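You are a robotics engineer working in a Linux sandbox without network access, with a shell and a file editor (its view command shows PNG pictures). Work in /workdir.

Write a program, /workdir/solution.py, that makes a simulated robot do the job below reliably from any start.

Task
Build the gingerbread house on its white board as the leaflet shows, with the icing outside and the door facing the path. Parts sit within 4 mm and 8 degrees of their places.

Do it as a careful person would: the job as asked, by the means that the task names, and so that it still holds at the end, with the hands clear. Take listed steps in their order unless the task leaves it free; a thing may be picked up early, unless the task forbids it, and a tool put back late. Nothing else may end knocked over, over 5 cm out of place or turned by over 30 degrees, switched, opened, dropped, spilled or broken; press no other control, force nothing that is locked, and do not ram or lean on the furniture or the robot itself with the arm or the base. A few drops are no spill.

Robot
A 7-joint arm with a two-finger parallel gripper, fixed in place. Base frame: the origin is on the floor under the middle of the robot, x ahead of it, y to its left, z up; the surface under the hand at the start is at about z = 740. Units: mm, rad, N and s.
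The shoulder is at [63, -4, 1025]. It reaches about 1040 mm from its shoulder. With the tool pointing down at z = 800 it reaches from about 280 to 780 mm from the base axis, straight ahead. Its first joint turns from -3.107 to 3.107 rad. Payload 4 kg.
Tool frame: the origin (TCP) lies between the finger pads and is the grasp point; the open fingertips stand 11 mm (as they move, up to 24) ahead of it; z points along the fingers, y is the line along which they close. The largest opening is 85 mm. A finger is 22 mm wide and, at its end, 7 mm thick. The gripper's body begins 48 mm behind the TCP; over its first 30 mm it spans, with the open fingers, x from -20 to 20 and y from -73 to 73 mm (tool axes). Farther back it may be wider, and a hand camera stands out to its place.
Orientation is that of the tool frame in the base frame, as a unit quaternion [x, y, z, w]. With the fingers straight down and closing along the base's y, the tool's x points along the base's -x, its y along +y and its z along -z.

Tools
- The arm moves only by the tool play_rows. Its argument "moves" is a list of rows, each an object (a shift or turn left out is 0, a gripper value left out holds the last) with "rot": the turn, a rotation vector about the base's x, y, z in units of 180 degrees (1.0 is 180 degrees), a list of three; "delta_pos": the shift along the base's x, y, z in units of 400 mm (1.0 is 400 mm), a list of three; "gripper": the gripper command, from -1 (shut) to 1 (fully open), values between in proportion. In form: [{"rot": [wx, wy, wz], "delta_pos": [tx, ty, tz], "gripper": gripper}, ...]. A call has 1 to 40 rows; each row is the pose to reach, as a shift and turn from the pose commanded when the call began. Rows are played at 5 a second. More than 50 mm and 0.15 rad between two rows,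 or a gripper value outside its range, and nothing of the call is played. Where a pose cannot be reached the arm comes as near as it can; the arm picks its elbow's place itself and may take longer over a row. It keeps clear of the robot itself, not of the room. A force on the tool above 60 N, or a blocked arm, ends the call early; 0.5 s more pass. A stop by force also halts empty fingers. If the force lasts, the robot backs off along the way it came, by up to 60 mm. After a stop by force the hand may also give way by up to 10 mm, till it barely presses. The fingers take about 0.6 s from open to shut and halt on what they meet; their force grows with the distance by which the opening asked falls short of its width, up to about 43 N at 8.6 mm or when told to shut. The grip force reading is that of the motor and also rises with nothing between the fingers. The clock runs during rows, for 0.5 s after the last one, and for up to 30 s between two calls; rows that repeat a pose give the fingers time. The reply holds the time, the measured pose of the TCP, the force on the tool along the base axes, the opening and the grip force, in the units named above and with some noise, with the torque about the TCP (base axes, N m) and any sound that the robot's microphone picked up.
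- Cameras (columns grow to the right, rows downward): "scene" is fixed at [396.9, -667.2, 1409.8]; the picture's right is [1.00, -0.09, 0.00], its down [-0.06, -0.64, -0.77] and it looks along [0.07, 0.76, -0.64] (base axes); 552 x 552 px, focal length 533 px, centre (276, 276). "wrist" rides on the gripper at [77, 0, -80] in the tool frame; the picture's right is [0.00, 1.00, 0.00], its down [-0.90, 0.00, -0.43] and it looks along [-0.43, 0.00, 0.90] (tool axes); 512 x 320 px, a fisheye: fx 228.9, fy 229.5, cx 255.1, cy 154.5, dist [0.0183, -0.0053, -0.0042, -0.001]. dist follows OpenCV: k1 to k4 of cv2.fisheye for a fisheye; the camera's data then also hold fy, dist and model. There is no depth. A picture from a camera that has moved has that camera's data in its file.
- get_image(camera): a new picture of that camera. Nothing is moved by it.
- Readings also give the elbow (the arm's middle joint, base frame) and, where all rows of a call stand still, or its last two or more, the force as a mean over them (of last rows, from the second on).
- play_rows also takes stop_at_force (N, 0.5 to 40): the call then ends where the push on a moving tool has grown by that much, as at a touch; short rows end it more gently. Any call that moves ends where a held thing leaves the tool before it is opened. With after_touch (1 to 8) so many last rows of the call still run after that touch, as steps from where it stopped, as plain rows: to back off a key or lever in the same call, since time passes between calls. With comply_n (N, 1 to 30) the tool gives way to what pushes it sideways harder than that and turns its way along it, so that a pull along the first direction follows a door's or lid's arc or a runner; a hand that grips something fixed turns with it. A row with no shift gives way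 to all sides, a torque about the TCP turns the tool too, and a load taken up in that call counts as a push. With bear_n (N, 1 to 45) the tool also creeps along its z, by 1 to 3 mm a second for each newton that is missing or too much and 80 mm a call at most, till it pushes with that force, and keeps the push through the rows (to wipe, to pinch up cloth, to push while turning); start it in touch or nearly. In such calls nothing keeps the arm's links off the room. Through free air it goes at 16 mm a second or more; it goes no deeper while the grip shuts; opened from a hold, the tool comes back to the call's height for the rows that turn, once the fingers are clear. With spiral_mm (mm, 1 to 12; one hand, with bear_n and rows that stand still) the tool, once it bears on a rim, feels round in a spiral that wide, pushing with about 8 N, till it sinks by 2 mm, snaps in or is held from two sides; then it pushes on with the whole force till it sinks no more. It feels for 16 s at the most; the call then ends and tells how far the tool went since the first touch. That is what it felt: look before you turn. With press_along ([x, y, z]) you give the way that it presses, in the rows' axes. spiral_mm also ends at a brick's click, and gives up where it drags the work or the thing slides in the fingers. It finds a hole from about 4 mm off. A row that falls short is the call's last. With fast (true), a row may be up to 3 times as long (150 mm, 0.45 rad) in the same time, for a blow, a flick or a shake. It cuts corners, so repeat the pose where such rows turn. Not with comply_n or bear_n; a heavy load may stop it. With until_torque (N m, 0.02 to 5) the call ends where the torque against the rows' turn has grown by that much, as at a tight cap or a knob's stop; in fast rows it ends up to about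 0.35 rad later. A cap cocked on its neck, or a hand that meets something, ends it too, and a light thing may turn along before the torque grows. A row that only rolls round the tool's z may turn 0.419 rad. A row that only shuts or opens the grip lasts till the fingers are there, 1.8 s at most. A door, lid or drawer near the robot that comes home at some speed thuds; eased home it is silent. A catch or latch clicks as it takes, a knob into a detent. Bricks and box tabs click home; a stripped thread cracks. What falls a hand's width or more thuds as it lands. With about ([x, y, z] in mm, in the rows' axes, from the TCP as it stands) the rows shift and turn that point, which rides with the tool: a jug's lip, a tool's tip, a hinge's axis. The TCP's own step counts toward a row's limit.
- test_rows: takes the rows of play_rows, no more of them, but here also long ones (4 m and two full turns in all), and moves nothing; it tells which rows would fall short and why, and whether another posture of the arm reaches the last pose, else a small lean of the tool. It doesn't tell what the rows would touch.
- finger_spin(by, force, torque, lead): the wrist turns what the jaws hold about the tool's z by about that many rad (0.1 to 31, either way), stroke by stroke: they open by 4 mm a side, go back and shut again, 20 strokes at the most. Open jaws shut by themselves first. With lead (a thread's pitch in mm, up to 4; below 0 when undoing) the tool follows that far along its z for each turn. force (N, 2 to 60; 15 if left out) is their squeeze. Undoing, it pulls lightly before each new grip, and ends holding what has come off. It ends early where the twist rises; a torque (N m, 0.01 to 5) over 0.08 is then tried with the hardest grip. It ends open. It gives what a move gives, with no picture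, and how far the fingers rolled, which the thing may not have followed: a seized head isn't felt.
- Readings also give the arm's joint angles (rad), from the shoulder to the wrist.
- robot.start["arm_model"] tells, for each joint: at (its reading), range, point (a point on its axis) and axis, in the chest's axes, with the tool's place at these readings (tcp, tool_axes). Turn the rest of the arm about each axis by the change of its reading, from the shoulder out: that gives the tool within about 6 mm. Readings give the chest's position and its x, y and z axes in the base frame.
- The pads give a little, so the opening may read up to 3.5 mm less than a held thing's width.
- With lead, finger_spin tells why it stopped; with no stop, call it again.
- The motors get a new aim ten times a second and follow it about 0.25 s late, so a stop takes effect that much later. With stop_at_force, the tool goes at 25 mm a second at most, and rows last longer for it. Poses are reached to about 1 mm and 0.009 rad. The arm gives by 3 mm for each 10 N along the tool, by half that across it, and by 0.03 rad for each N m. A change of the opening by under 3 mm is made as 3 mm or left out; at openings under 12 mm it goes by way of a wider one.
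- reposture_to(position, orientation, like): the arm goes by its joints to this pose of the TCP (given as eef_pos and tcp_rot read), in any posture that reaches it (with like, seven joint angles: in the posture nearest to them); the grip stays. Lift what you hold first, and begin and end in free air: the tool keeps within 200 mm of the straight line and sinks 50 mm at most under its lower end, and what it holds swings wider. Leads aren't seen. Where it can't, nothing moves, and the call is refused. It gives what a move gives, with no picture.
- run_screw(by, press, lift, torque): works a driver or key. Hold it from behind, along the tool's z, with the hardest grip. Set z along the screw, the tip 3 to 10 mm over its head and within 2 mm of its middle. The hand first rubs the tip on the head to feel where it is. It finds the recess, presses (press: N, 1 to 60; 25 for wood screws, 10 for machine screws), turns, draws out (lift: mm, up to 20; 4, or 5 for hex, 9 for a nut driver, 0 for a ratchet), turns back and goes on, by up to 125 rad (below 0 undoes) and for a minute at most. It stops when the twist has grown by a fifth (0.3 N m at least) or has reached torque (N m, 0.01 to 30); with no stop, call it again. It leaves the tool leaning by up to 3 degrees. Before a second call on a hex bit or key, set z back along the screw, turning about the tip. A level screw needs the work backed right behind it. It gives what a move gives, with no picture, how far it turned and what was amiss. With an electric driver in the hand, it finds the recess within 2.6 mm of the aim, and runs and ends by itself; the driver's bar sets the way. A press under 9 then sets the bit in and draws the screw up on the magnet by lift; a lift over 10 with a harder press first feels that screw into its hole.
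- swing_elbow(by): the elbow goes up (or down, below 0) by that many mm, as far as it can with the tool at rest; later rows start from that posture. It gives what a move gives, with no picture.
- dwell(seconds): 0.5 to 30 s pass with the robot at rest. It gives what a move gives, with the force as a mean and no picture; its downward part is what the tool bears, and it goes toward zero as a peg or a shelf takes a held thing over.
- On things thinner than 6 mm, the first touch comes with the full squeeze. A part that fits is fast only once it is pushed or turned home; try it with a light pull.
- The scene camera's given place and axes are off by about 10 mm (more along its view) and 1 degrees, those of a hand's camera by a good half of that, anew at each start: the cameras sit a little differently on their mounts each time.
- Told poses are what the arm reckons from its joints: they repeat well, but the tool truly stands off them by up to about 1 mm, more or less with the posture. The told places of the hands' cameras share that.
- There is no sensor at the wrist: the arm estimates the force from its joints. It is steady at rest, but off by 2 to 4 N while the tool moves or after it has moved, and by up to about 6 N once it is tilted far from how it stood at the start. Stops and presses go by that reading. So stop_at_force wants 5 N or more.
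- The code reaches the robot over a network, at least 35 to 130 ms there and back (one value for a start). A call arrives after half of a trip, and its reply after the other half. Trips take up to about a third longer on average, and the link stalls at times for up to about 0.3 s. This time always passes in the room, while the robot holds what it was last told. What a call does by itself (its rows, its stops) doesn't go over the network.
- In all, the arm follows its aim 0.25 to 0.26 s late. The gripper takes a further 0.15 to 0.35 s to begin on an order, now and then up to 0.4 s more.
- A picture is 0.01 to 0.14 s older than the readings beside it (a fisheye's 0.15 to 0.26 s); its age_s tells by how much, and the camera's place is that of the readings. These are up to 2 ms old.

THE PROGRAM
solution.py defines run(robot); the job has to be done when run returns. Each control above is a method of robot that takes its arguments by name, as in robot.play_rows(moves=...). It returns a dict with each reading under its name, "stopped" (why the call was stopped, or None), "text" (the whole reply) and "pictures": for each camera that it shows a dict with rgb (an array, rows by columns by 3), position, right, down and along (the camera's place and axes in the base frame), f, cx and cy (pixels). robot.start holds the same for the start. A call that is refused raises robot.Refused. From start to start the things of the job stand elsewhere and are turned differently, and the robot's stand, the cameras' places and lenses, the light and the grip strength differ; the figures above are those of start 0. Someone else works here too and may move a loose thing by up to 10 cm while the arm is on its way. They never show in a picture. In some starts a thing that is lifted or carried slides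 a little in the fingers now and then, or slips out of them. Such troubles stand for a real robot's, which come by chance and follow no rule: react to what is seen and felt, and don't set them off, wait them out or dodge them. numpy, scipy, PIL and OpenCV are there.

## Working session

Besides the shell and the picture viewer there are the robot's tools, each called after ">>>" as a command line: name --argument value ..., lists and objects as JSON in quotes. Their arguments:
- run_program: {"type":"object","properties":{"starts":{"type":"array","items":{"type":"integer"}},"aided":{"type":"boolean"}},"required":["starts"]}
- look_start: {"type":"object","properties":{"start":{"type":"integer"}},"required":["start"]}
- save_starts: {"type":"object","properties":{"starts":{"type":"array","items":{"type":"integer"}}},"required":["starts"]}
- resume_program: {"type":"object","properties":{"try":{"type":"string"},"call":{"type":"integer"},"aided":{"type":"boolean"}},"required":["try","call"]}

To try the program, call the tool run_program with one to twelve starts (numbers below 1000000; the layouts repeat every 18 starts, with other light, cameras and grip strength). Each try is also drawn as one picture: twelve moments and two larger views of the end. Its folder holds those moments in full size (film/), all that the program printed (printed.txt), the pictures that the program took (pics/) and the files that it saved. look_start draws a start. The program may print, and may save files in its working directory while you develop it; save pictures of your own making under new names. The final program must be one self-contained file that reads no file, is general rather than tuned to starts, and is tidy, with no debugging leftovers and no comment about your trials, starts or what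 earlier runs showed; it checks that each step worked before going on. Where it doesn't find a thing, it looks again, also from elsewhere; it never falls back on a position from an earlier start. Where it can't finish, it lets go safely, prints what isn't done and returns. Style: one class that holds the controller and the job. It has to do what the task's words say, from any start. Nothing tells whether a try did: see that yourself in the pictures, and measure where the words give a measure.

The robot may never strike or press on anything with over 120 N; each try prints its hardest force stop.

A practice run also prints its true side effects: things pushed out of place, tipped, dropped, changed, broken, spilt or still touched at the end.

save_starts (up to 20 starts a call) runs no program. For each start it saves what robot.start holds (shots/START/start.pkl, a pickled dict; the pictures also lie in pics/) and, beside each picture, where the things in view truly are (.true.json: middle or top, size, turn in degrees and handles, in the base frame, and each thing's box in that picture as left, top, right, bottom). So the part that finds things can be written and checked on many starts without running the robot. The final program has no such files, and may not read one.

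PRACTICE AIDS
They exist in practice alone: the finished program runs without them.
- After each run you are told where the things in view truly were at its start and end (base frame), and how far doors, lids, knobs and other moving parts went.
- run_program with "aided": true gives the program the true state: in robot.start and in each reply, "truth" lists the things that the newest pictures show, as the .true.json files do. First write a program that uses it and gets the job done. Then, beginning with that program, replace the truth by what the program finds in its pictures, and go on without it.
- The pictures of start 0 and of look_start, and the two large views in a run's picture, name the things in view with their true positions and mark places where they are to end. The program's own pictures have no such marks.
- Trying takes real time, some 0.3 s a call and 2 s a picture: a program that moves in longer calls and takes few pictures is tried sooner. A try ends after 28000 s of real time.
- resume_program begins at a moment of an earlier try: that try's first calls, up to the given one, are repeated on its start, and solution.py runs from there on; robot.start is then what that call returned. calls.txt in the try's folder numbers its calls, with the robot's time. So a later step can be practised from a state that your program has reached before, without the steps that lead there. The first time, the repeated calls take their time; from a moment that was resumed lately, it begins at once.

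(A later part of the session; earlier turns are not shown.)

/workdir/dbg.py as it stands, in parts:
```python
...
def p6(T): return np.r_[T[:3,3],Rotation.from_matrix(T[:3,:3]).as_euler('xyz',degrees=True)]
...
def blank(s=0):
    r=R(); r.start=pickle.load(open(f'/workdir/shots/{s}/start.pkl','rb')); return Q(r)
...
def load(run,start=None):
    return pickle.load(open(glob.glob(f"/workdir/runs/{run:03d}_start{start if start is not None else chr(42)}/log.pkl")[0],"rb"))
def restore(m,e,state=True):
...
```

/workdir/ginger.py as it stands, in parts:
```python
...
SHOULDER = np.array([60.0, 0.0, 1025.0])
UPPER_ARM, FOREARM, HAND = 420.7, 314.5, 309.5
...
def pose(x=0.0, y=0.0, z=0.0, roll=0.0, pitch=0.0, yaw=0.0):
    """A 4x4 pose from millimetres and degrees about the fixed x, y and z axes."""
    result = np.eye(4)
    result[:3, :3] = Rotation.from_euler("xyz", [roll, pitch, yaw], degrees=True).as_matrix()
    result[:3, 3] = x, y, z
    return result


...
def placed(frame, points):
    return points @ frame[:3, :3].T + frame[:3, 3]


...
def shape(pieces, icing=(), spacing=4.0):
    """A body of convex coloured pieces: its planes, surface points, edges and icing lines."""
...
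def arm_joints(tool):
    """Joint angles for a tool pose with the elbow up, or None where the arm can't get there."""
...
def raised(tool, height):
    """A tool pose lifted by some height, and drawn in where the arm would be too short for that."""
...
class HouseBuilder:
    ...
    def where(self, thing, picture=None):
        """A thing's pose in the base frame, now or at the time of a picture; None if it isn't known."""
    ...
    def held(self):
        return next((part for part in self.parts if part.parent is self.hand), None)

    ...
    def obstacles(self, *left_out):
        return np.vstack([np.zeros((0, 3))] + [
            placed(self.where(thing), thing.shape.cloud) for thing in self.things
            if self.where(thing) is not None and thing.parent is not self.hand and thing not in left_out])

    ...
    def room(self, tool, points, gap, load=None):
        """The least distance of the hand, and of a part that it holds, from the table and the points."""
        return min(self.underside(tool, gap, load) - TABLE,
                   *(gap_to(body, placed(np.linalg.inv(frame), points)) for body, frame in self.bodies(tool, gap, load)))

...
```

View /workdir/v/a.png

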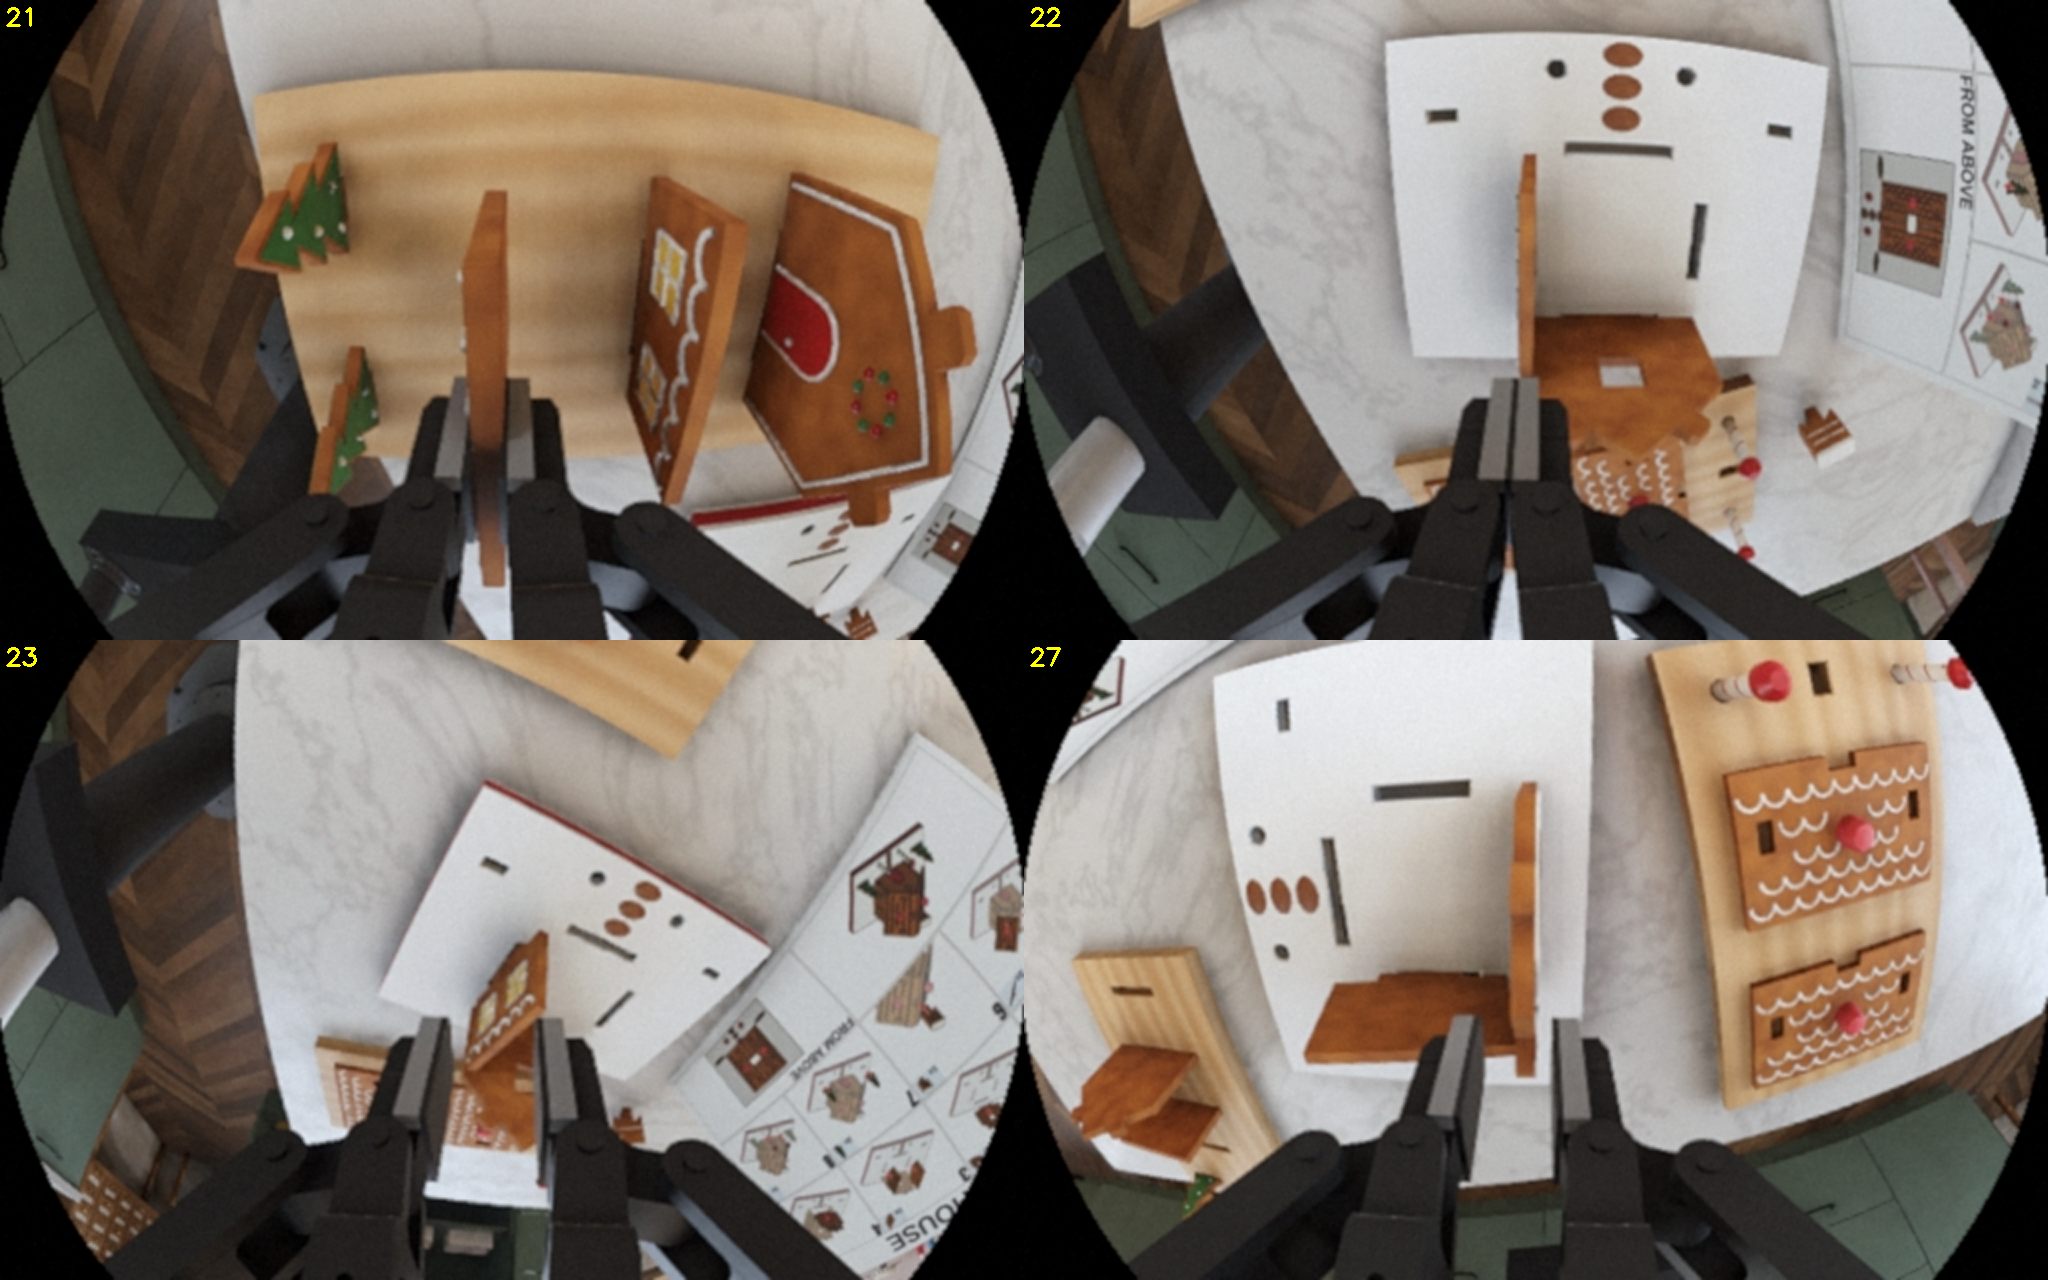

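```bash
cd /workdir && sed -n '/^#54 /,/^#85 /p' runs/019_start5/dev.txt | cut -c1-150; python dbg.py 19 5 59,60,62,67,68,71 no
```

```text
#54 c156 t=309 release wrist real=355 q=[-0.5  0.6 -0.7  2.1 -0.6 -0.1  1.1]
   track board 0.88 0.68 [ 0.34 -0.42 -0.66 -0.06 -0.15  0.08]
   choose roof [0.77] False [ 0.09 -0.33 -0.49  0.15  0.16 -0.07]
   present roof 0.80 0.90 [ 0.09 -0.33 -0.49  0.15  0.16 -0.07]
   carry roof 46.73 [   0.      9.     34.46 -180.    -40.    -90.  ]
#55 c160 t=325 approach wrist real=365 q=[ 0.2  1.   0.9  1.1 -0.2  1.7 -2.1]
   track roof 0.85 0.86 [-0.74 -0.96  2.44  3.49 -0.5  -0.12]
#56 c162 t=327 approach wrist real=368 q=[ 0.2  1.1  0.8  1.2 -0.2  1.5 -2.2]
   track roof 0.83 0.84 [ 0.06 -0.21 -1.15 -1.03  0.98 -0.13]
#57 c165 t=331 reach wrist real=370 q=[ 0.2  1.2  0.8  1.2 -0.3  1.5 -2.2]
   track roof 0.84 0.79 [-0.13 -0.47 -1.08 -1.73 -0.26  0.02]
   gripped roof 18.00 16.90 [ 1.47  0.3  -1.38 -0.02 -0.3  -0.  ]
#58 c168 t=335 take wrist real=374 q=[ 0.2  1.2  0.8  1.2 -0.3  1.5 -2.2]
     TRUTH roof [493.0, -181.0, 774.0] -63.0 0 mine-true [ 0.2 -0.4  0.1]
   choose roof [0.83] False [ 0.32 -0.6  -1.08 -0.3  -0.01  0.13]
#59 c170 t=337 take wrist real=376 q=[ 0.2  1.1  0.8  1.2 -0.2  1.5 -2.2]
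     TRUTH roof [493.0, -181.0, 803.0] -63.0 0 mine-true [-0.2 -0.8 -1.8]
   choose roof [0.8] False [-0.16  0.17  0.77  0.58 -0.42  0.2 ]
   TEXT 171 heard: thud
   TEXT 171 stopped in row 19: the held thing left the tool; the commanded pose is now the measured one
   short stopped in row 19: the held thing left the tool; the commanded pose is now the measured one [-1.3  0.3  0.4] [-131.18  -39.8   -90.25   15.75
#60 c172 t=342 approach wrist real=383 q=[ 0.2  1.   0.6  0.9 -0.1  1.7 -1.4]
     TRUTH roof [567.0, -75.0, 768.0] -16.0 0 mine-true [ 15.9   1.  132.7]
   dropped roof
#61 c175 t=347 recover wrist real=387 q=[ 0.1  0.8  0.4  1.  -0.5  1.4 -1.3]
     TRUTH roof [567.0, -75.0, 768.0] -16.0 0 mine-true [ 29.7 216.3  82.7]
   choose roof [0.12 0.12 0.15] False [-0.33 -0.41  0.24  0.14 -0.41 -0.  ]
   track board 0.79 0.63 [-0.96  0.34  0.28  0.13  0.11 -0.11]
   choose roof [0.12 0.12 0.15] False [-0.33 -0.41  0.24  0.14 -0.41 -0.  ]
   present roof 0.20 0.48 [-0.33 -0.41  0.24  0.14 -0.41 -0.  ]
#62 c177 t=353 find wrist real=393 q=[-0.6  0.4  0.6  1.6 -0.5  1.4 -1.1]
     TRUTH roof [567.0, -75.0, 768.0] -16.0 0 mine-true [ -71.9 -106.6   -1.1]
   track tray 0.63 0.64 [-4.41 -2.64 -0.09 -0.    0.01 -3.1 ]
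   search roof 0.88 0.84 [567.94 -75.95 755.65  -0.49   0.1  -15.33]
   carry roof 41.62 [   0.      9.     34.46 -180.    -40.    -90.  ]
#63 c179 t=359 approach wrist real=398 q=[ 0.6  0.9  0.7  1.3  0.1  1.3 -1.9]
     TRUTH stick [732.0, -189.0, 781.0] -88.0 0 mine-true [-4.4 -2.8 -1.1]
   track roof 0.75 0.81 [-0.04 -0.15 -0.13  3.47  0.68 -0.27]
#64 c181 t=361 approach wrist real=401 q=[ 0.5  1.   0.7  1.4  0.1  1.1 -1.9]
   track roof 0.82 0.82 [ 0.09  0.29  1.41  1.09 -0.41 -0.07]
#65 c184 t=365 reach wrist real=405 q=[ 0.5  1.   0.7  1.4  0.   1.  -1.9]
   track roof 0.85 0.86 [-0.45 -0.36 -1.39 -2.43 -0.38  0.05]
   gripped roof 18.00 16.00 [ 0.73 -0.4  -2.   -0.38 -0.06  0.13]
#66 c187 t=369 take wrist real=409 q=[ 0.5  1.1  0.7  1.4  0.   1.1 -2. ]
     TRUTH roof [567.0, -76.0, 774.0] -16.0 0 mine-true [ 0.8 -0.9  0.1]
   choose roof [0.72] False [ 0.14 -0.83 -0.61 -0.01 -0.   -0.02]
#67 c189 t=371 take wrist real=411 q=[ 0.6  1.   0.7  1.4  0.1  1.1 -1.9]
     TRUTH roof [567.0, -78.0, 798.0] -15.0 2 mine-true [0.5 0.  3.8]
   choose roof [0.81] False [-0.18 -1.64 -3.52  2.67  0.66  0.44]
   TEXT 190 heard: thud
   TEXT 190 stopped in row 28: the held thing left the tool; the commanded pose is now the measured one
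   short stopped in row 28: the held thing left the tool; the commanded pose is now the measured one [-1.8 -0.5 -0.4] [ 11.75 -64.7  -44.1    8.62   5
#68 c191 t=377 approach wrist real=420 q=[ 0.3  0.9  0.1  0.6  0.   1.7 -0.3]
     TRUTH roof [553.0, 22.0, 784.0] 102.0 23 mine-true [ 43.  119.   67.1]
   dropped roof
#69 c194 t=382 recover wrist real=425 q=[ 0.3  0.9  0.2  0.7 -0.2  1.5 -0.9]
     TRUTH roof [544.0, 31.0, 768.0] 107.0 15 mine-true [ 52.  110.   83.1]
   choose window gable [0.5  0.5  0.13 0.02] False [-0.05 -0.03 -0.    0.18 -0.02 -0.01]
   choose roof [0.07 0.07 0.1 ] False [-0.4   0.99  0.25 -2.71  0.47  1.01]
   track board 0.46 0.55 [-0.26 -0.04 -0.35 -0.06  0.02  0.1 ]
#70 c196 t=385 find wrist real=428 q=[ 0.2  0.8  0.2  0.8 -0.2  1.6 -1.1]
     TRUTH roof [544.0, 31.0, 768.0] 107.0 15 mine-true [ 52.  110.   83.1]
   track tray 0.87 0.79 [ 2.79  3.39  1.54 -0.03 -0.02  3.  ]
   search board 0.62 0.59 [640.87 148.35 759.28  -0.08  -0.09  33.07]
   choose roof [0.11 0.11 0.13] False [ 1.42  0.83  0.26  0.32 -0.28 -0.61]
   track board 0.62 0.63 [-0.18 -0.08 -0.24 -0.05 -0.    0.05]
   choose roof [0.11 0.11 0.13] False [ 1.42  0.83  0.26  0.32 -0.28 -0.61]
   present roof 0.11 0.43 [ 1.42  0.83  0.26  0.32 -0.28 -0.61]
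#71 c198 t=394 find wrist real=439 q=[-0.5  0.6  0.3  1.1 -0.4  1.5 -1. ]
     TRUTH roof [544.0, 31.0, 768.0] 107.0 15 mine-true [  24.5 -111.8    1.2]
   track tray 0.78 0.85 [ 0.92 -0.59 -1.31 -0.03 -0.04 -0.11]
   search roof 0.83 0.71 [546.41  30.1  756.45 -14.7   -4.25 106.36]
   carry roof 84.35 [  9.29   5.36  32.85 180.    50.    30.  ]
#72 c201 t=409 approach wrist real=450 q=[ 0.6  0.4 -0.   2.3  1.7  0.9  0.2]
   track roof 0.76 0.71 [ 4.49 -1.38  3.52  4.62  6.41 -3.97]
#73 c203 t=411 approach wrist real=453 q=[ 0.6  0.8 -0.   2.2  1.7  1.  -0. ]
     TRUTH roof [544.0, 31.0, 768.0] 107.0 15 mine-true [-0.2  3.1  4.4]
   track roof 0.49 0.80 [ 0.1   3.02 -0.43 -2.05 -4.81  1.81]
#74 c205 t=420 find wrist real=460 q=[ 0.1  0.7 -0.   1.1  0.   1.4 -0.1]
   track tray 0.72 0.82 [ 0.19 -0.68  0.6   0.06  0.03  0.06]
   search roof 0.83 0.83 [546.2   32.13 754.88 -15.27  -3.78 107.  ]
   carry roof 84.65 [  9.29   5.36  32.85 180.    50.    30.  ]
#75 c207 t=429 approach wrist real=468 q=[0.6 0.4 0.1 2.3 1.7 0.8 0.1]
   track roof 0.72 0.72 [-0.14 -2.51  2.06  4.48  6.76 -3.99]
#76 c209 t=431 approach wrist real=471 q=[ 0.7  0.9  0.1  2.2  1.7  1.  -0. ]
   track roof 0.67 0.84 [-1.26  0.9  -0.36 -3.84 -6.7   3.08]
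#77 c211 t=433 approach wrist real=473 q=[ 0.6  0.8  0.   2.3  2.   0.9 -0.3]
   track roof 0.77 0.84 [ 0.33 -0.75 -0.43 -0.02 -0.44  0.21]
#78 c214 t=437 reach wrist real=477 q=[ 0.6  0.9  0.   2.3  2.   1.  -0.4]
   track roof 0.75 0.83 [-2.49 -0.11 -1.59  0.65  0.24 -0.33]
   gripped roof 18.00 12.70 [-1.61  0.64 -1.2  -0.11 -0.26  0.05]
#79 c217 t=441 take wrist real=481 q=[ 0.6  0.9  0.1  2.3  2.   0.9 -0.4]
     TRUTH roof [543.0, 30.0, 774.0] 107.0 16 mine-true [ 3.1 -2.7 -0.9]
   choose roof [0.4  0.4  0.24 0.24 0.12 0.1  0.12 0.14 0.15] False [ 1.16  1.8   0.52  0.52 -0.38 -1.18]
#80 c219 t=443 take wrist real=485 q=[ 0.6  0.8  0.1  2.3  2.   0.9 -0.3]
     TRUTH roof [536.0, 26.0, 802.0] 107.0 16 mine-true [ 1.4 -2.6 -1.1]
   choose roof [0.6] False [ 0.88 -0.99 -0.09 -0.19 -0.83  1.  ]
#81 c221 t=449 approach wrist real=493 q=[ 0.6  1.1 -0.1  0.7  0.8  1.6  2.2]
     TRUTH roof [684.0, 202.0, 939.0] 123.0 39 mine-true [ 0.7 -2.3  0.2]
   choose roof [0.6] False [-0.77 -1.65  0.12 -1.38  0.19  0.85]
   track board 0.73 0.50 [-0.5  -0.17  1.57 -0.01  0.1   0.03]
#82 c223 t=451 approach wrist real=496 q=[ 0.6  1.1 -0.1  0.7  0.8  1.6  2.2]
     TRUTH roof [683.0, 201.0, 882.0] 123.0 41 mine-true [ 2.1 -2.1 -1.2]
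   choose roof [0.57] False [-0.55 -1.25  0.31 -1.25  0.25  0.78]
   track board 0.75 0.48 [ 0.23 -0.22 -0.96 -0.13 -0.11 -0.03]
#83 c226 t=455 put wrist real=502 q=[ 0.6  1.1 -0.1  0.8  0.8  1.5  2.1]
     TRUTH roof [673.0, 194.0, 864.0] 123.0 40 mine-true [ 1.  -2.2 -0.4]
   choose roof [0.58] False [-0.38 -1.03  0.35 -1.23  0.23  0.65]
   track board 0.83 0.57 [ 0.03 -0.21 -0.29 -0.11 -0.12  0.05]
   entry roof [ 0.35 -0.12 16.16  0.05 -0.35 -0.12]
   sunk roof [-0.59  0.6   0.23  0.11  0.07 -0.43] [0.2 1.  2.2]
#84 c231 t=463 release wrist real=514 q=[ 0.6  1.1 -0.1  0.7  0.8  1.6  2.1]
   choose window gable [0.72] False [ 0.82 -0.06 -0.   -0.65  0.1   0.06]
   track board 0.77 0.74 [-0.15 -0.2   0.34  0.04  0.25  0.08]
   choose roof [0.71] False [ 0.18 -0.04  0.04  0.26 -0.18  0.16]
   present roof 0.86 0.86 [ 0.18 -0.04  0.04  0.26 -0.18  0.16]
   carry chimney 11.99 [ -2.43   0.    61.79 180.   -10.    -0.  ]
#85 c235 t=480 approach wrist real=526 q=[-0.1  1.1 -0.   0.3  0.1  1.5 -0.3]
```

View /workdir/v/a.png

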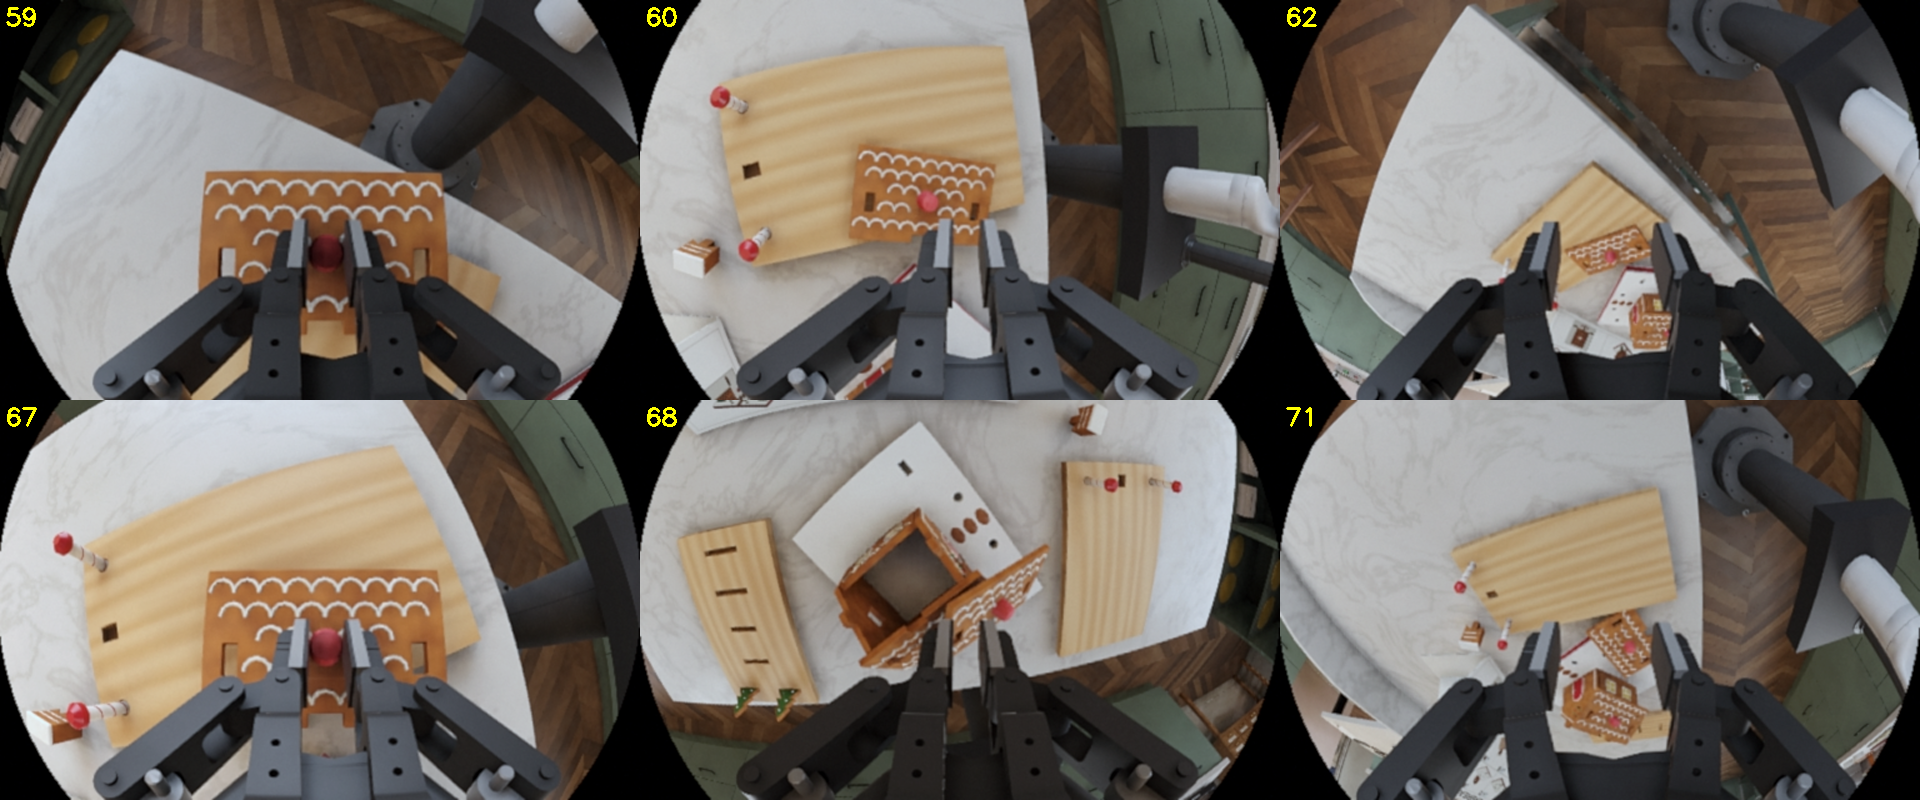

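```bash
cd /workdir && sed -n '/^#134 /,/^#153 /p' runs/019_start5/dev.txt | grep -v "short None" | cut -c1-150; python - <<'E'
import pickle
s=pickle.load(open('shots/0/start.pkl','rb'))
print([j['range'] for j in s['arm_model']['joints']] if 'joints' in s['arm_model'] else s['arm_model'])
E
python dbg.py 19 5 150,152,153,168
```

```text
#134 c382 t=750 release wrist real=925 q=[-0.5  1.2 -1.5  1.5 -1.9 -1.6  2.8]
   track board 0.84 0.74 [-0.18 -0.38 -0.22 -0.05 -0.   -0.01]
   choose tree [0.   0.   0.13 0.18] False [-0.33 -0.36  0.02  0.   -0.01  0.05]
   present tree 0.67 0.81 [-0.33 -0.36  0.02  0.   -0.01  0.05]
   carry tree 11.53 [ -2.08   0.    57.82 180.   -10.    -0.  ]
#135 c386 t=764 approach wrist real=934 q=[ 0.5  1.  -1.   0.9 -2.3 -1.8  0.3]
   track rack 0.62 0.70 [ 0.62 -0.6   0.45  0.01  0.02 -0.15]
#136 c388 t=766 approach wrist real=937 q=[ 0.5  1.1 -1.   1.1 -2.2 -1.5  0.2]
   track rack 0.78 0.69 [ 1.38  0.05 -0.19  0.01  0.08  0.08]
   choose tree [0.   0.   0.24 0.11] False [ 0.13  0.05 -0.01  0.01  0.01  0.01]
#137 c391 t=770 reach wrist real=940 q=[ 0.4  1.1 -1.   1.2 -2.2 -1.4  0.1]
   track rack 0.83 0.73 [-1.37 -0.04 -0.09 -0.12 -0.05 -0.13]
   gripped tree 6.80 33.60 [ 2.08 -0.42  0.55  0.   -0.34 -0.07]
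#138 c394 t=774 take wrist real=946 q=[ 0.4  1.1 -1.   1.1 -2.2 -1.5  0.1]
     TRUTH tree [457.0, 399.0, 812.0] -94.0 0 mine-true [ 1.3 -0.  -0.9]
   choose tree [0.64] False [ 0.02  0.07  0.02  0.01 -0.17 -0.  ]
#139 c399 t=787 approach wrist real=962 q=[-0.   1.3 -1.8  0.6 -1.6 -1.8  3.1]
     TRUTH tree [745.0, 165.0, 941.0] 29.0 1 mine-true [ 0.  -0.7  1.9]
   choose tree [0.44 0.46 0.46 0.5  0.48 0.11 0.   0.   0.19] False [ 0.98  0.03 -0.04  0.01  0.05 -0.01]
   track board 0.89 0.71 [ 1.72  0.75  0.97 -0.04  0.18 -0.02]
#140 c412 t=803 find scene real=985 q=[-0.1  1.3 -1.9  0.7 -1.5 -1.8  3.1]
     TRUTH tree [723.0, 164.0, 961.0] 34.0 2 mine-true [ 1.2 -0.8  2.3]
   search board 0.86 0.75 [669.98 134.22 759.78  -0.48  -0.28  33.15]
#141 c416 t=813 approach wrist real=1003 q=[-0.1  1.3 -1.9  0.7 -1.5 -1.8  3.1]
     TRUTH board [640.0, 149.0, 750.0] 33.0 0 mine-true [ 30.1 -14.8  -0.1]
     TRUTH window gable [601.0, 209.0, 811.0] -147.0 0 mine-true [ 29.5 -14.9  -1.2]
     TRUTH door gable [660.0, 120.0, 811.0] 33.0 0 mine-true [ 28.9 -15.3  -0.4]
     TRUTH roof [595.0, 141.0, 851.0] -57.0 40 mine-true [ 29.5 -14.1   0.3]
     TRUTH tree [588.0, 49.0, 788.0] 33.0 0 mine-true [ 29.2 -14.5  -0.3]
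     TRUTH roof [666.0, 188.0, 851.0] 123.0 40 mine-true [ 28.2 -15.6   0.7]
     TRUTH tree [725.0, 162.0, 961.0] 34.0 2 mine-true [ 0.9 -0.4  2.5]
     TRUTH chimney [630.0, 165.0, 882.0] -147.0 0 mine-true [ 29.1 -15.2  -0.4]
   choose tree [0. 0. 0. 0. 0. 0. 0. 0. 0.] False [ 0.55  0.02 -0.06  0.    0.31  0.  ]
   track board 0.20 0.42 [-2.42  5.08  0.63 -0.02  0.04 -1.53]
#142 c429 t=829 find scene real=1027 q=[-0.1  1.3 -2.   0.8 -1.5 -1.9  3.1]
     TRUTH tree [707.0, 159.0, 967.0] 38.0 3 mine-true [ 0.3 -0.8  2.4]
   search board 0.86 0.75 [669.99 134.21 759.75  -0.48  -0.28  33.15]
#143 c433 t=838 approach wrist real=1044 q=[-0.1  1.3 -1.9  0.8 -1.5 -1.9  3.1]
     TRUTH tree [712.0, 156.0, 966.0] 37.0 3 mine-true [ 0.4 -0.5  2.5]
   choose tree [0. 0. 0. 0. 0. 0. 0. 0. 0.] False [-0.01  0.04 -0.    0.    0.    0.01]
   track board 0.22 0.43 [-2.46  4.51  0.16 -0.07  0.04 -0.3 ]
#144 c446 t=854 find scene real=1066 q=[-0.1  1.3 -1.9  0.9 -1.5 -1.9  3.1]
     TRUTH tree [699.0, 156.0, 970.0] 41.0 4 mine-true [ 0.2 -1.4  1.9]
   search board 0.87 0.75 [669.96 134.28 759.81  -0.48  -0.28  33.16]
#145 c450 t=864 approach wrist real=1082 q=[-0.1  1.3 -2.   0.9 -1.5 -1.9  3.1]
     TRUTH wall [587.0, 136.0, 787.0] -57.0 0 mine-true [ 29.8 -15.   -1.1]
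     TRUTH tree [709.0, 154.0, 971.0] 39.0 4 mine-true [-0.6 -1.3  2. ]
   choose tree [0. 0. 0. 0. 0. 0. 0. 0. 0.] False [ 0.76  0.04 -0.09  0.    0.43  0.  ]
   track board 0.19 0.43 [-2.5   4.65  1.14 -0.08 -0.02 -0.4 ]
#146 c463 t=880 find scene real=1105 q=[-0.2  1.3 -2.   0.9 -1.5 -1.9  3.1]
     TRUTH tree [696.0, 152.0, 973.0] 42.0 4 mine-true [ 0.9 -0.   1.6]
   search board 0.87 0.75 [669.98 134.24 759.78  -0.48  -0.28  33.16]
#147 c466 t=896 approach wrist real=1129 q=[ 0.5  1.  -1.2  0.8 -2.2 -1.9  0.2]
     TRUTH tree [458.0, 400.0, 964.0] -94.0 2 mine-true [ 0.2 -0.2  4. ]
   choose tree [0.63] False [ 2.1   0.2  -0.13  0.01  0.4   0.05]
   track rack 0.69 0.89 [-0.68 -2.13  1.82  0.05 -0.02 -0.81]
#148 c468 t=899 approach wrist real=1133 q=[ 0.4  1.2 -1.2  1.1 -2.1 -1.6  0.1]
     TRUTH tree [455.0, 402.0, 816.0] -95.0 2 mine-true [ 0.6 -1.2  4.2]
   choose tree [0.6] False [ 2.24  0.14 -0.12 -0.    0.25  0.06]
   track rack 0.90 0.91 [ 2.53  1.28 -0.8  -0.06  0.05  1.13]
#149 c470 t=901 approach wrist real=1136 q=[ 0.4  1.2 -1.2  1.1 -2.1 -1.6  0.1]
     TRUTH tree [456.0, 399.0, 816.0] -94.0 2 mine-true [ 0.8 -2.1  4.1]
   choose tree [0.6] False [ 2.23  0.14 -0.12 -0.    0.26  0.06]
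   track rack 0.94 0.90 [-0.88  0.17 -0.79 -0.02  0.01 -0.06]
#150 c473 t=904 put wrist real=1140 q=[ 0.4  1.2 -1.2  1.2 -2.1 -1.6  0.1]
     TRUTH tree [457.0, 399.0, 793.0] -93.0 2 mine-true [ 0.6 -1.9  4.4]
   choose tree [0.62] False [ 2.25  0.14 -0.12 -0.    0.27  0.06]
   track rack 0.90 0.88 [-0.44  0.8  -0.12  0.    0.03  0.1 ]
   entry tree [ 0.65 -0.88 13.79 -0.07  0.15  0.31]
   short stopped in row 11: the force on the tool changed by as much as was asked; the commanded pose now lies on the row's line, as far along as the 
#151 c476 t=908 sink wrist real=1145 q=[ 0.4  1.2 -1.1  1.1 -2.1 -1.5  0.1]
     TRUTH tree [458.0, 399.0, 785.0] -94.0 2 mine-true [ 0.7 -1.1  4.2]
   choose tree [0.63] False [ 2.2   0.24 -0.12  0.    0.3   0.07]
   track rack 0.89 0.89 [ 0.16 -0.33  0.44  0.01  0.02  0.02]
   sunk tree [-0.4   0.72  5.18  0.16 -0.22 -0.17] [-0.9  0.1  1.7]
   short stopped in row 5: the force on the tool changed by as much as was asked; the commanded pose now lies on the row's line, as far along as the t
#152 c479 t=914 sink wrist real=1153 q=[ 0.4  1.2 -1.2  1.2 -2.1 -1.5  0.1]
     TRUTH tree [458.0, 399.0, 785.0] -94.0 1 mine-true [ 0.5 -1.3  3.5]
   choose tree [0.62] False [ 2.19  0.26 -0.12  0.01  0.31  0.07]
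   track rack 0.89 0.89 [-0.35 -0.26 -0.23 -0.01 -0.   -0.16]
   sunk tree [0.25 0.73 4.74 0.   0.4  0.26] [-1.4  0.5  1.9]
#153 c482 t=920 sink wrist real=1160 q=[ 0.4  1.2 -1.1  1.2 -2.1 -1.5  0.1]
{'at': [0.63879, 0.40492, -0.14434, 1.52559, 0.06039, 1.2158, 2.34852], 'range': [[-3.05433, 3.05433], [-2.19911, 2.19911], [-3.05433, 3.05433], [0.03491, 2.53073], [-3.05433, 3.05433], [-2.04204, 2.04204], [-3.05433, 3.05433]], 'point': [[60.0, 0.0, -128.4], [63.2, -4.3, 0.0], [133.5, 40.0, 193.4], [195.6, 93.9, 387.1], [328.3, 237.7, 315.0], [397.9, 308.6, 278.1], [397.7, 308.7, 110.7]], 'axis': [[0.0, 0.0, 1.0], [-0.5962, 0.8028, 0.0], [-0.3162, -0.2349, -0.9192], [-0.6962, 0.7156, 0.0567], [-0.6581, -0.6678, 0.3479], [-0.7122, 0.7019, 0.0002], [0.0004, 0.0001, 1.0]], 'slides': [False, False, False, False, False, False, False], 'tcp': [397.7, 308.6, -31.4], 'tool_axes': [[-1.0, 0.0004, 0.0004], [0.0004, 1.0, -0.0001], [-0.0004, -0.0001, -1.0]]}
```

View /workdir/v/a.png

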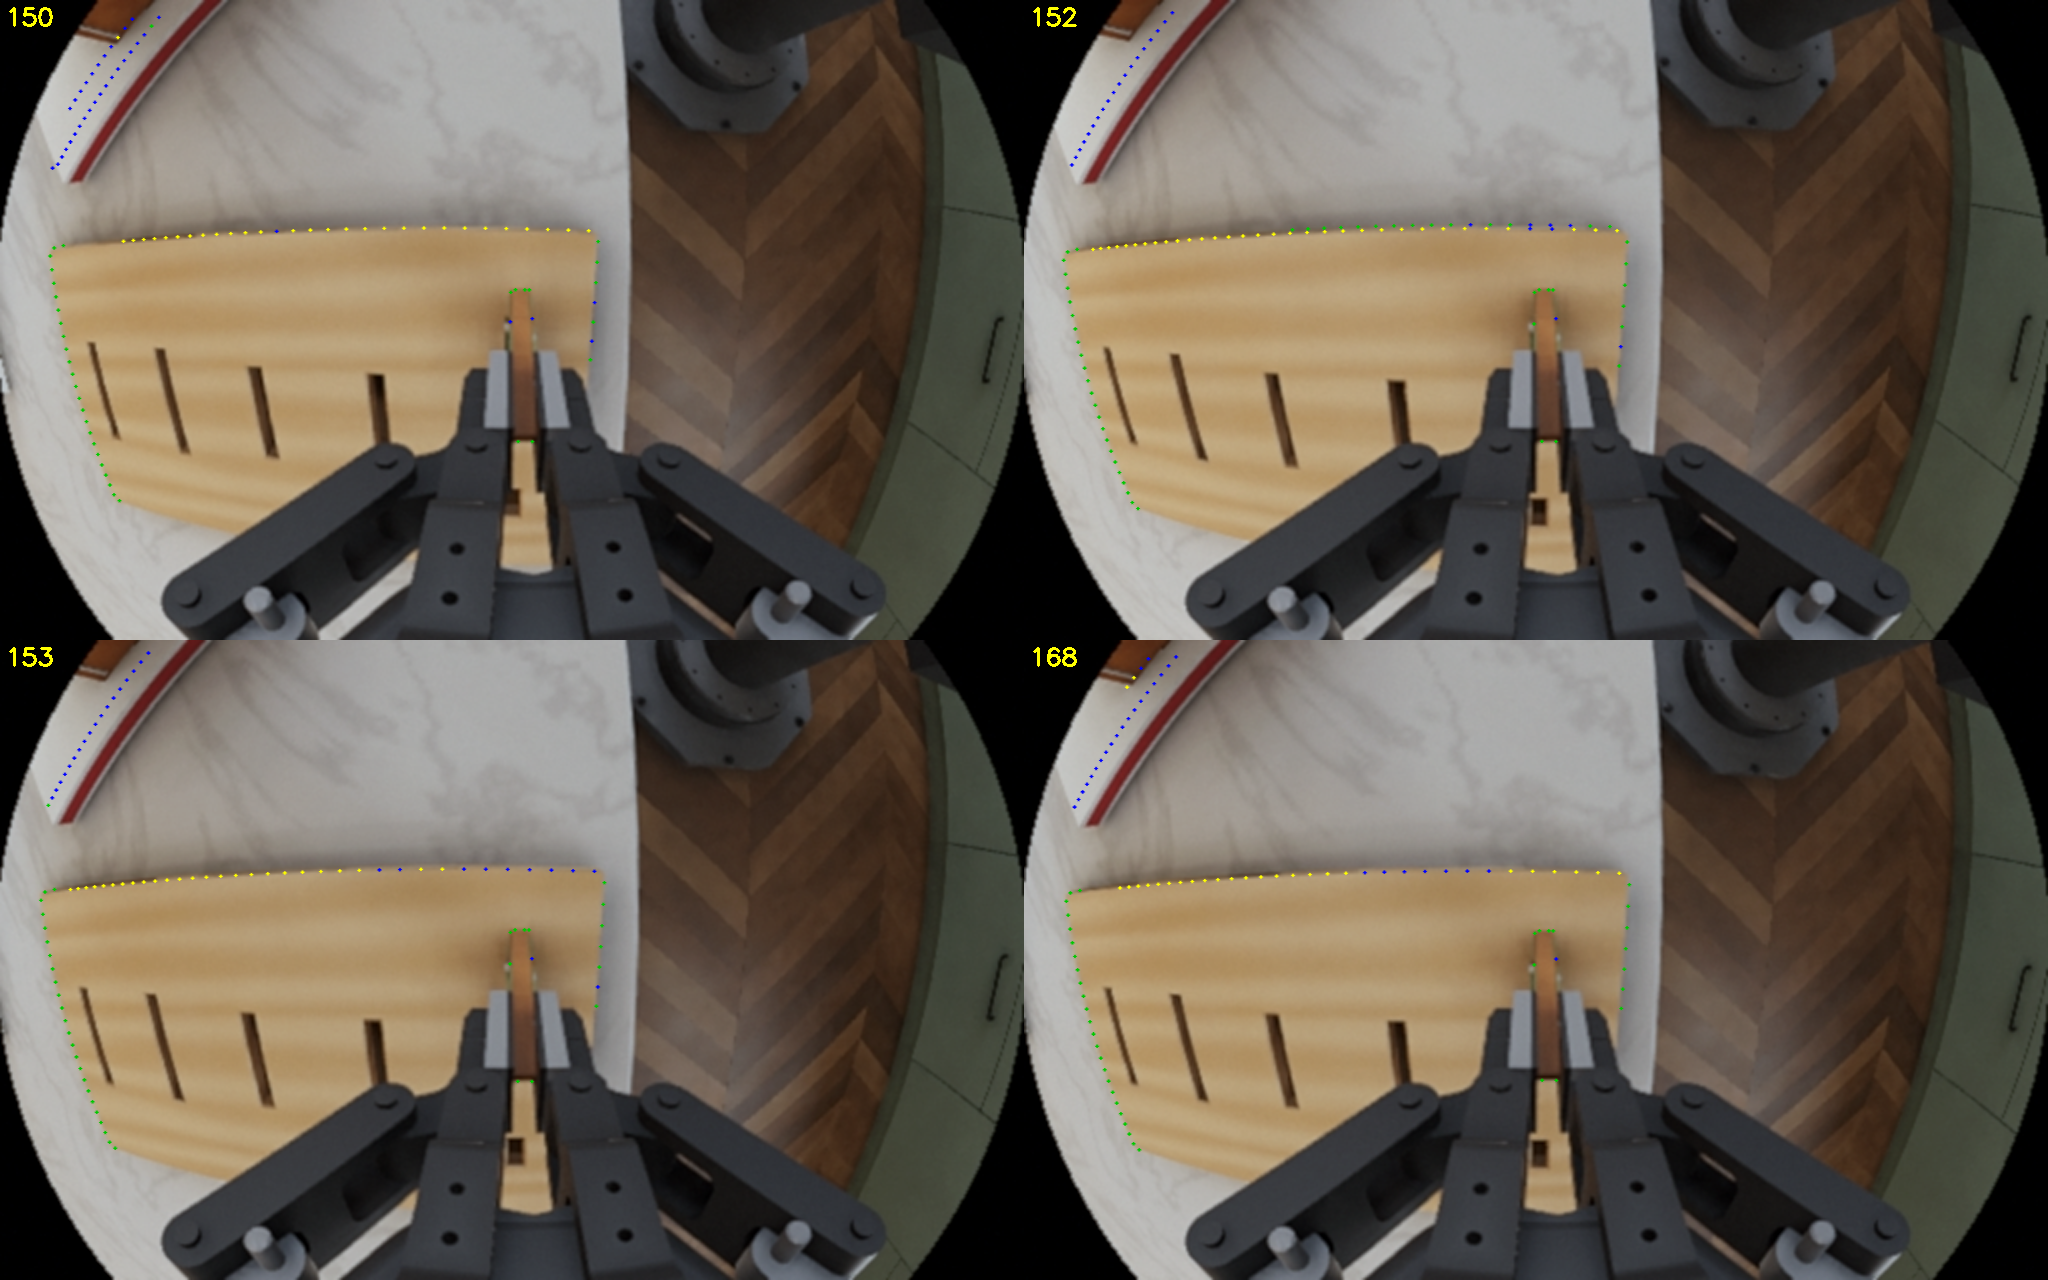

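```bash
cd /workdir && cat > t23.py <<'E'
from dbg import *
m=blank(0); L=load(19,12)
restore(m,L[31])
goal=pose(736.57,133.87,863.16,179.79,-9.46,-103.53)
print(arm_joints(m.hand.local),arm_joints(goal))
pts=m.obstacles(); 
for h in range(0,121,30):
    t=raised(goal,h); print(h,p6(t),arm_joints(t),m.room(t,pts,6.8,m.held()))
for th in m.things:
    if m.where(th) is not None and th.parent is not m.hand:
        print(th.name,m.room(goal,placed(m.where(th),th.shape.cloud),6.8,m.held()),end='; ')
print()
restore(m,L[156]); t=m.hand.local
print(p6(t),arm_joints(t),np.linalg.norm(t[:3,3]-HAND*t[:3,2]-SHOULDER),m.reply['joint angles'])
E
python t23.py; grep -n "^#15[3-6] " runs/019_start12/dev.txt; python dbg.py 19 8 91,108,125,127
```

```text
[ 0.61  0.8   0.    1.3  -0.13  0.9   0.84] None
0 [ 734.86  133.42  863.16  179.79   -9.46 -103.53] [ 0.26  1.24  0.    0.32  0.14  1.67 -2.06] 4.741829964306589
30 [ 728.37  131.69  893.16  179.79   -9.46 -103.53] [ 0.26  1.19  0.    0.32  0.14  1.71 -2.05] 1.55979835191701
60 [ 720.58  129.62  923.16  179.79   -9.46 -103.53] [ 0.26  1.15  0.    0.32  0.15  1.75 -2.05] -0.4847440273913435
90 [ 711.42  127.19  953.16  179.79   -9.46 -103.53] [ 0.26  1.11  0.    0.32  0.15  1.79 -2.04] 20.197536696692396
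120 [ 700.86  124.39  983.16  179.79   -9.46 -103.53] [ 0.26  1.06  0.    0.32  0.15  1.84 -2.03] 35.94317101287008
board 24.74211401591276; rack 40.0; tray 40.0; leaflet 40.0; window gable 5.585489506737247; door gable 40.0; wall 40.0; tree 40.0; tree 40.0; roof 40.0; roof 40.0; chimney 40.0; stick 40.0; stick 40.0; 
[ 655.22  209.67 1010.92 -179.3    10.72   76.83] None 727.1794804983633 [0.45, 1.035, 0.319, 0.293, -0.124, 1.937, 1.031]
653:#153 c398 t=858 approach wrist real=989 q=[ 0.4  1.   0.3  0.3 -0.1  2.   1. ]
657:#154 c400 t=861 approach wrist real=994 q=[ 0.5  1.1  0.3  0.7 -0.1  1.5  1. ]
662:#155 c402 t=867 find wrist real=1002 q=[0.7 0.8 0.3 0.9 0.1 1.5 1.6]
667:#156 c404 t=878 approach wrist real=1019 q=[ 0.4  1.   0.3  0.3 -0.1  1.9  1. ]
```

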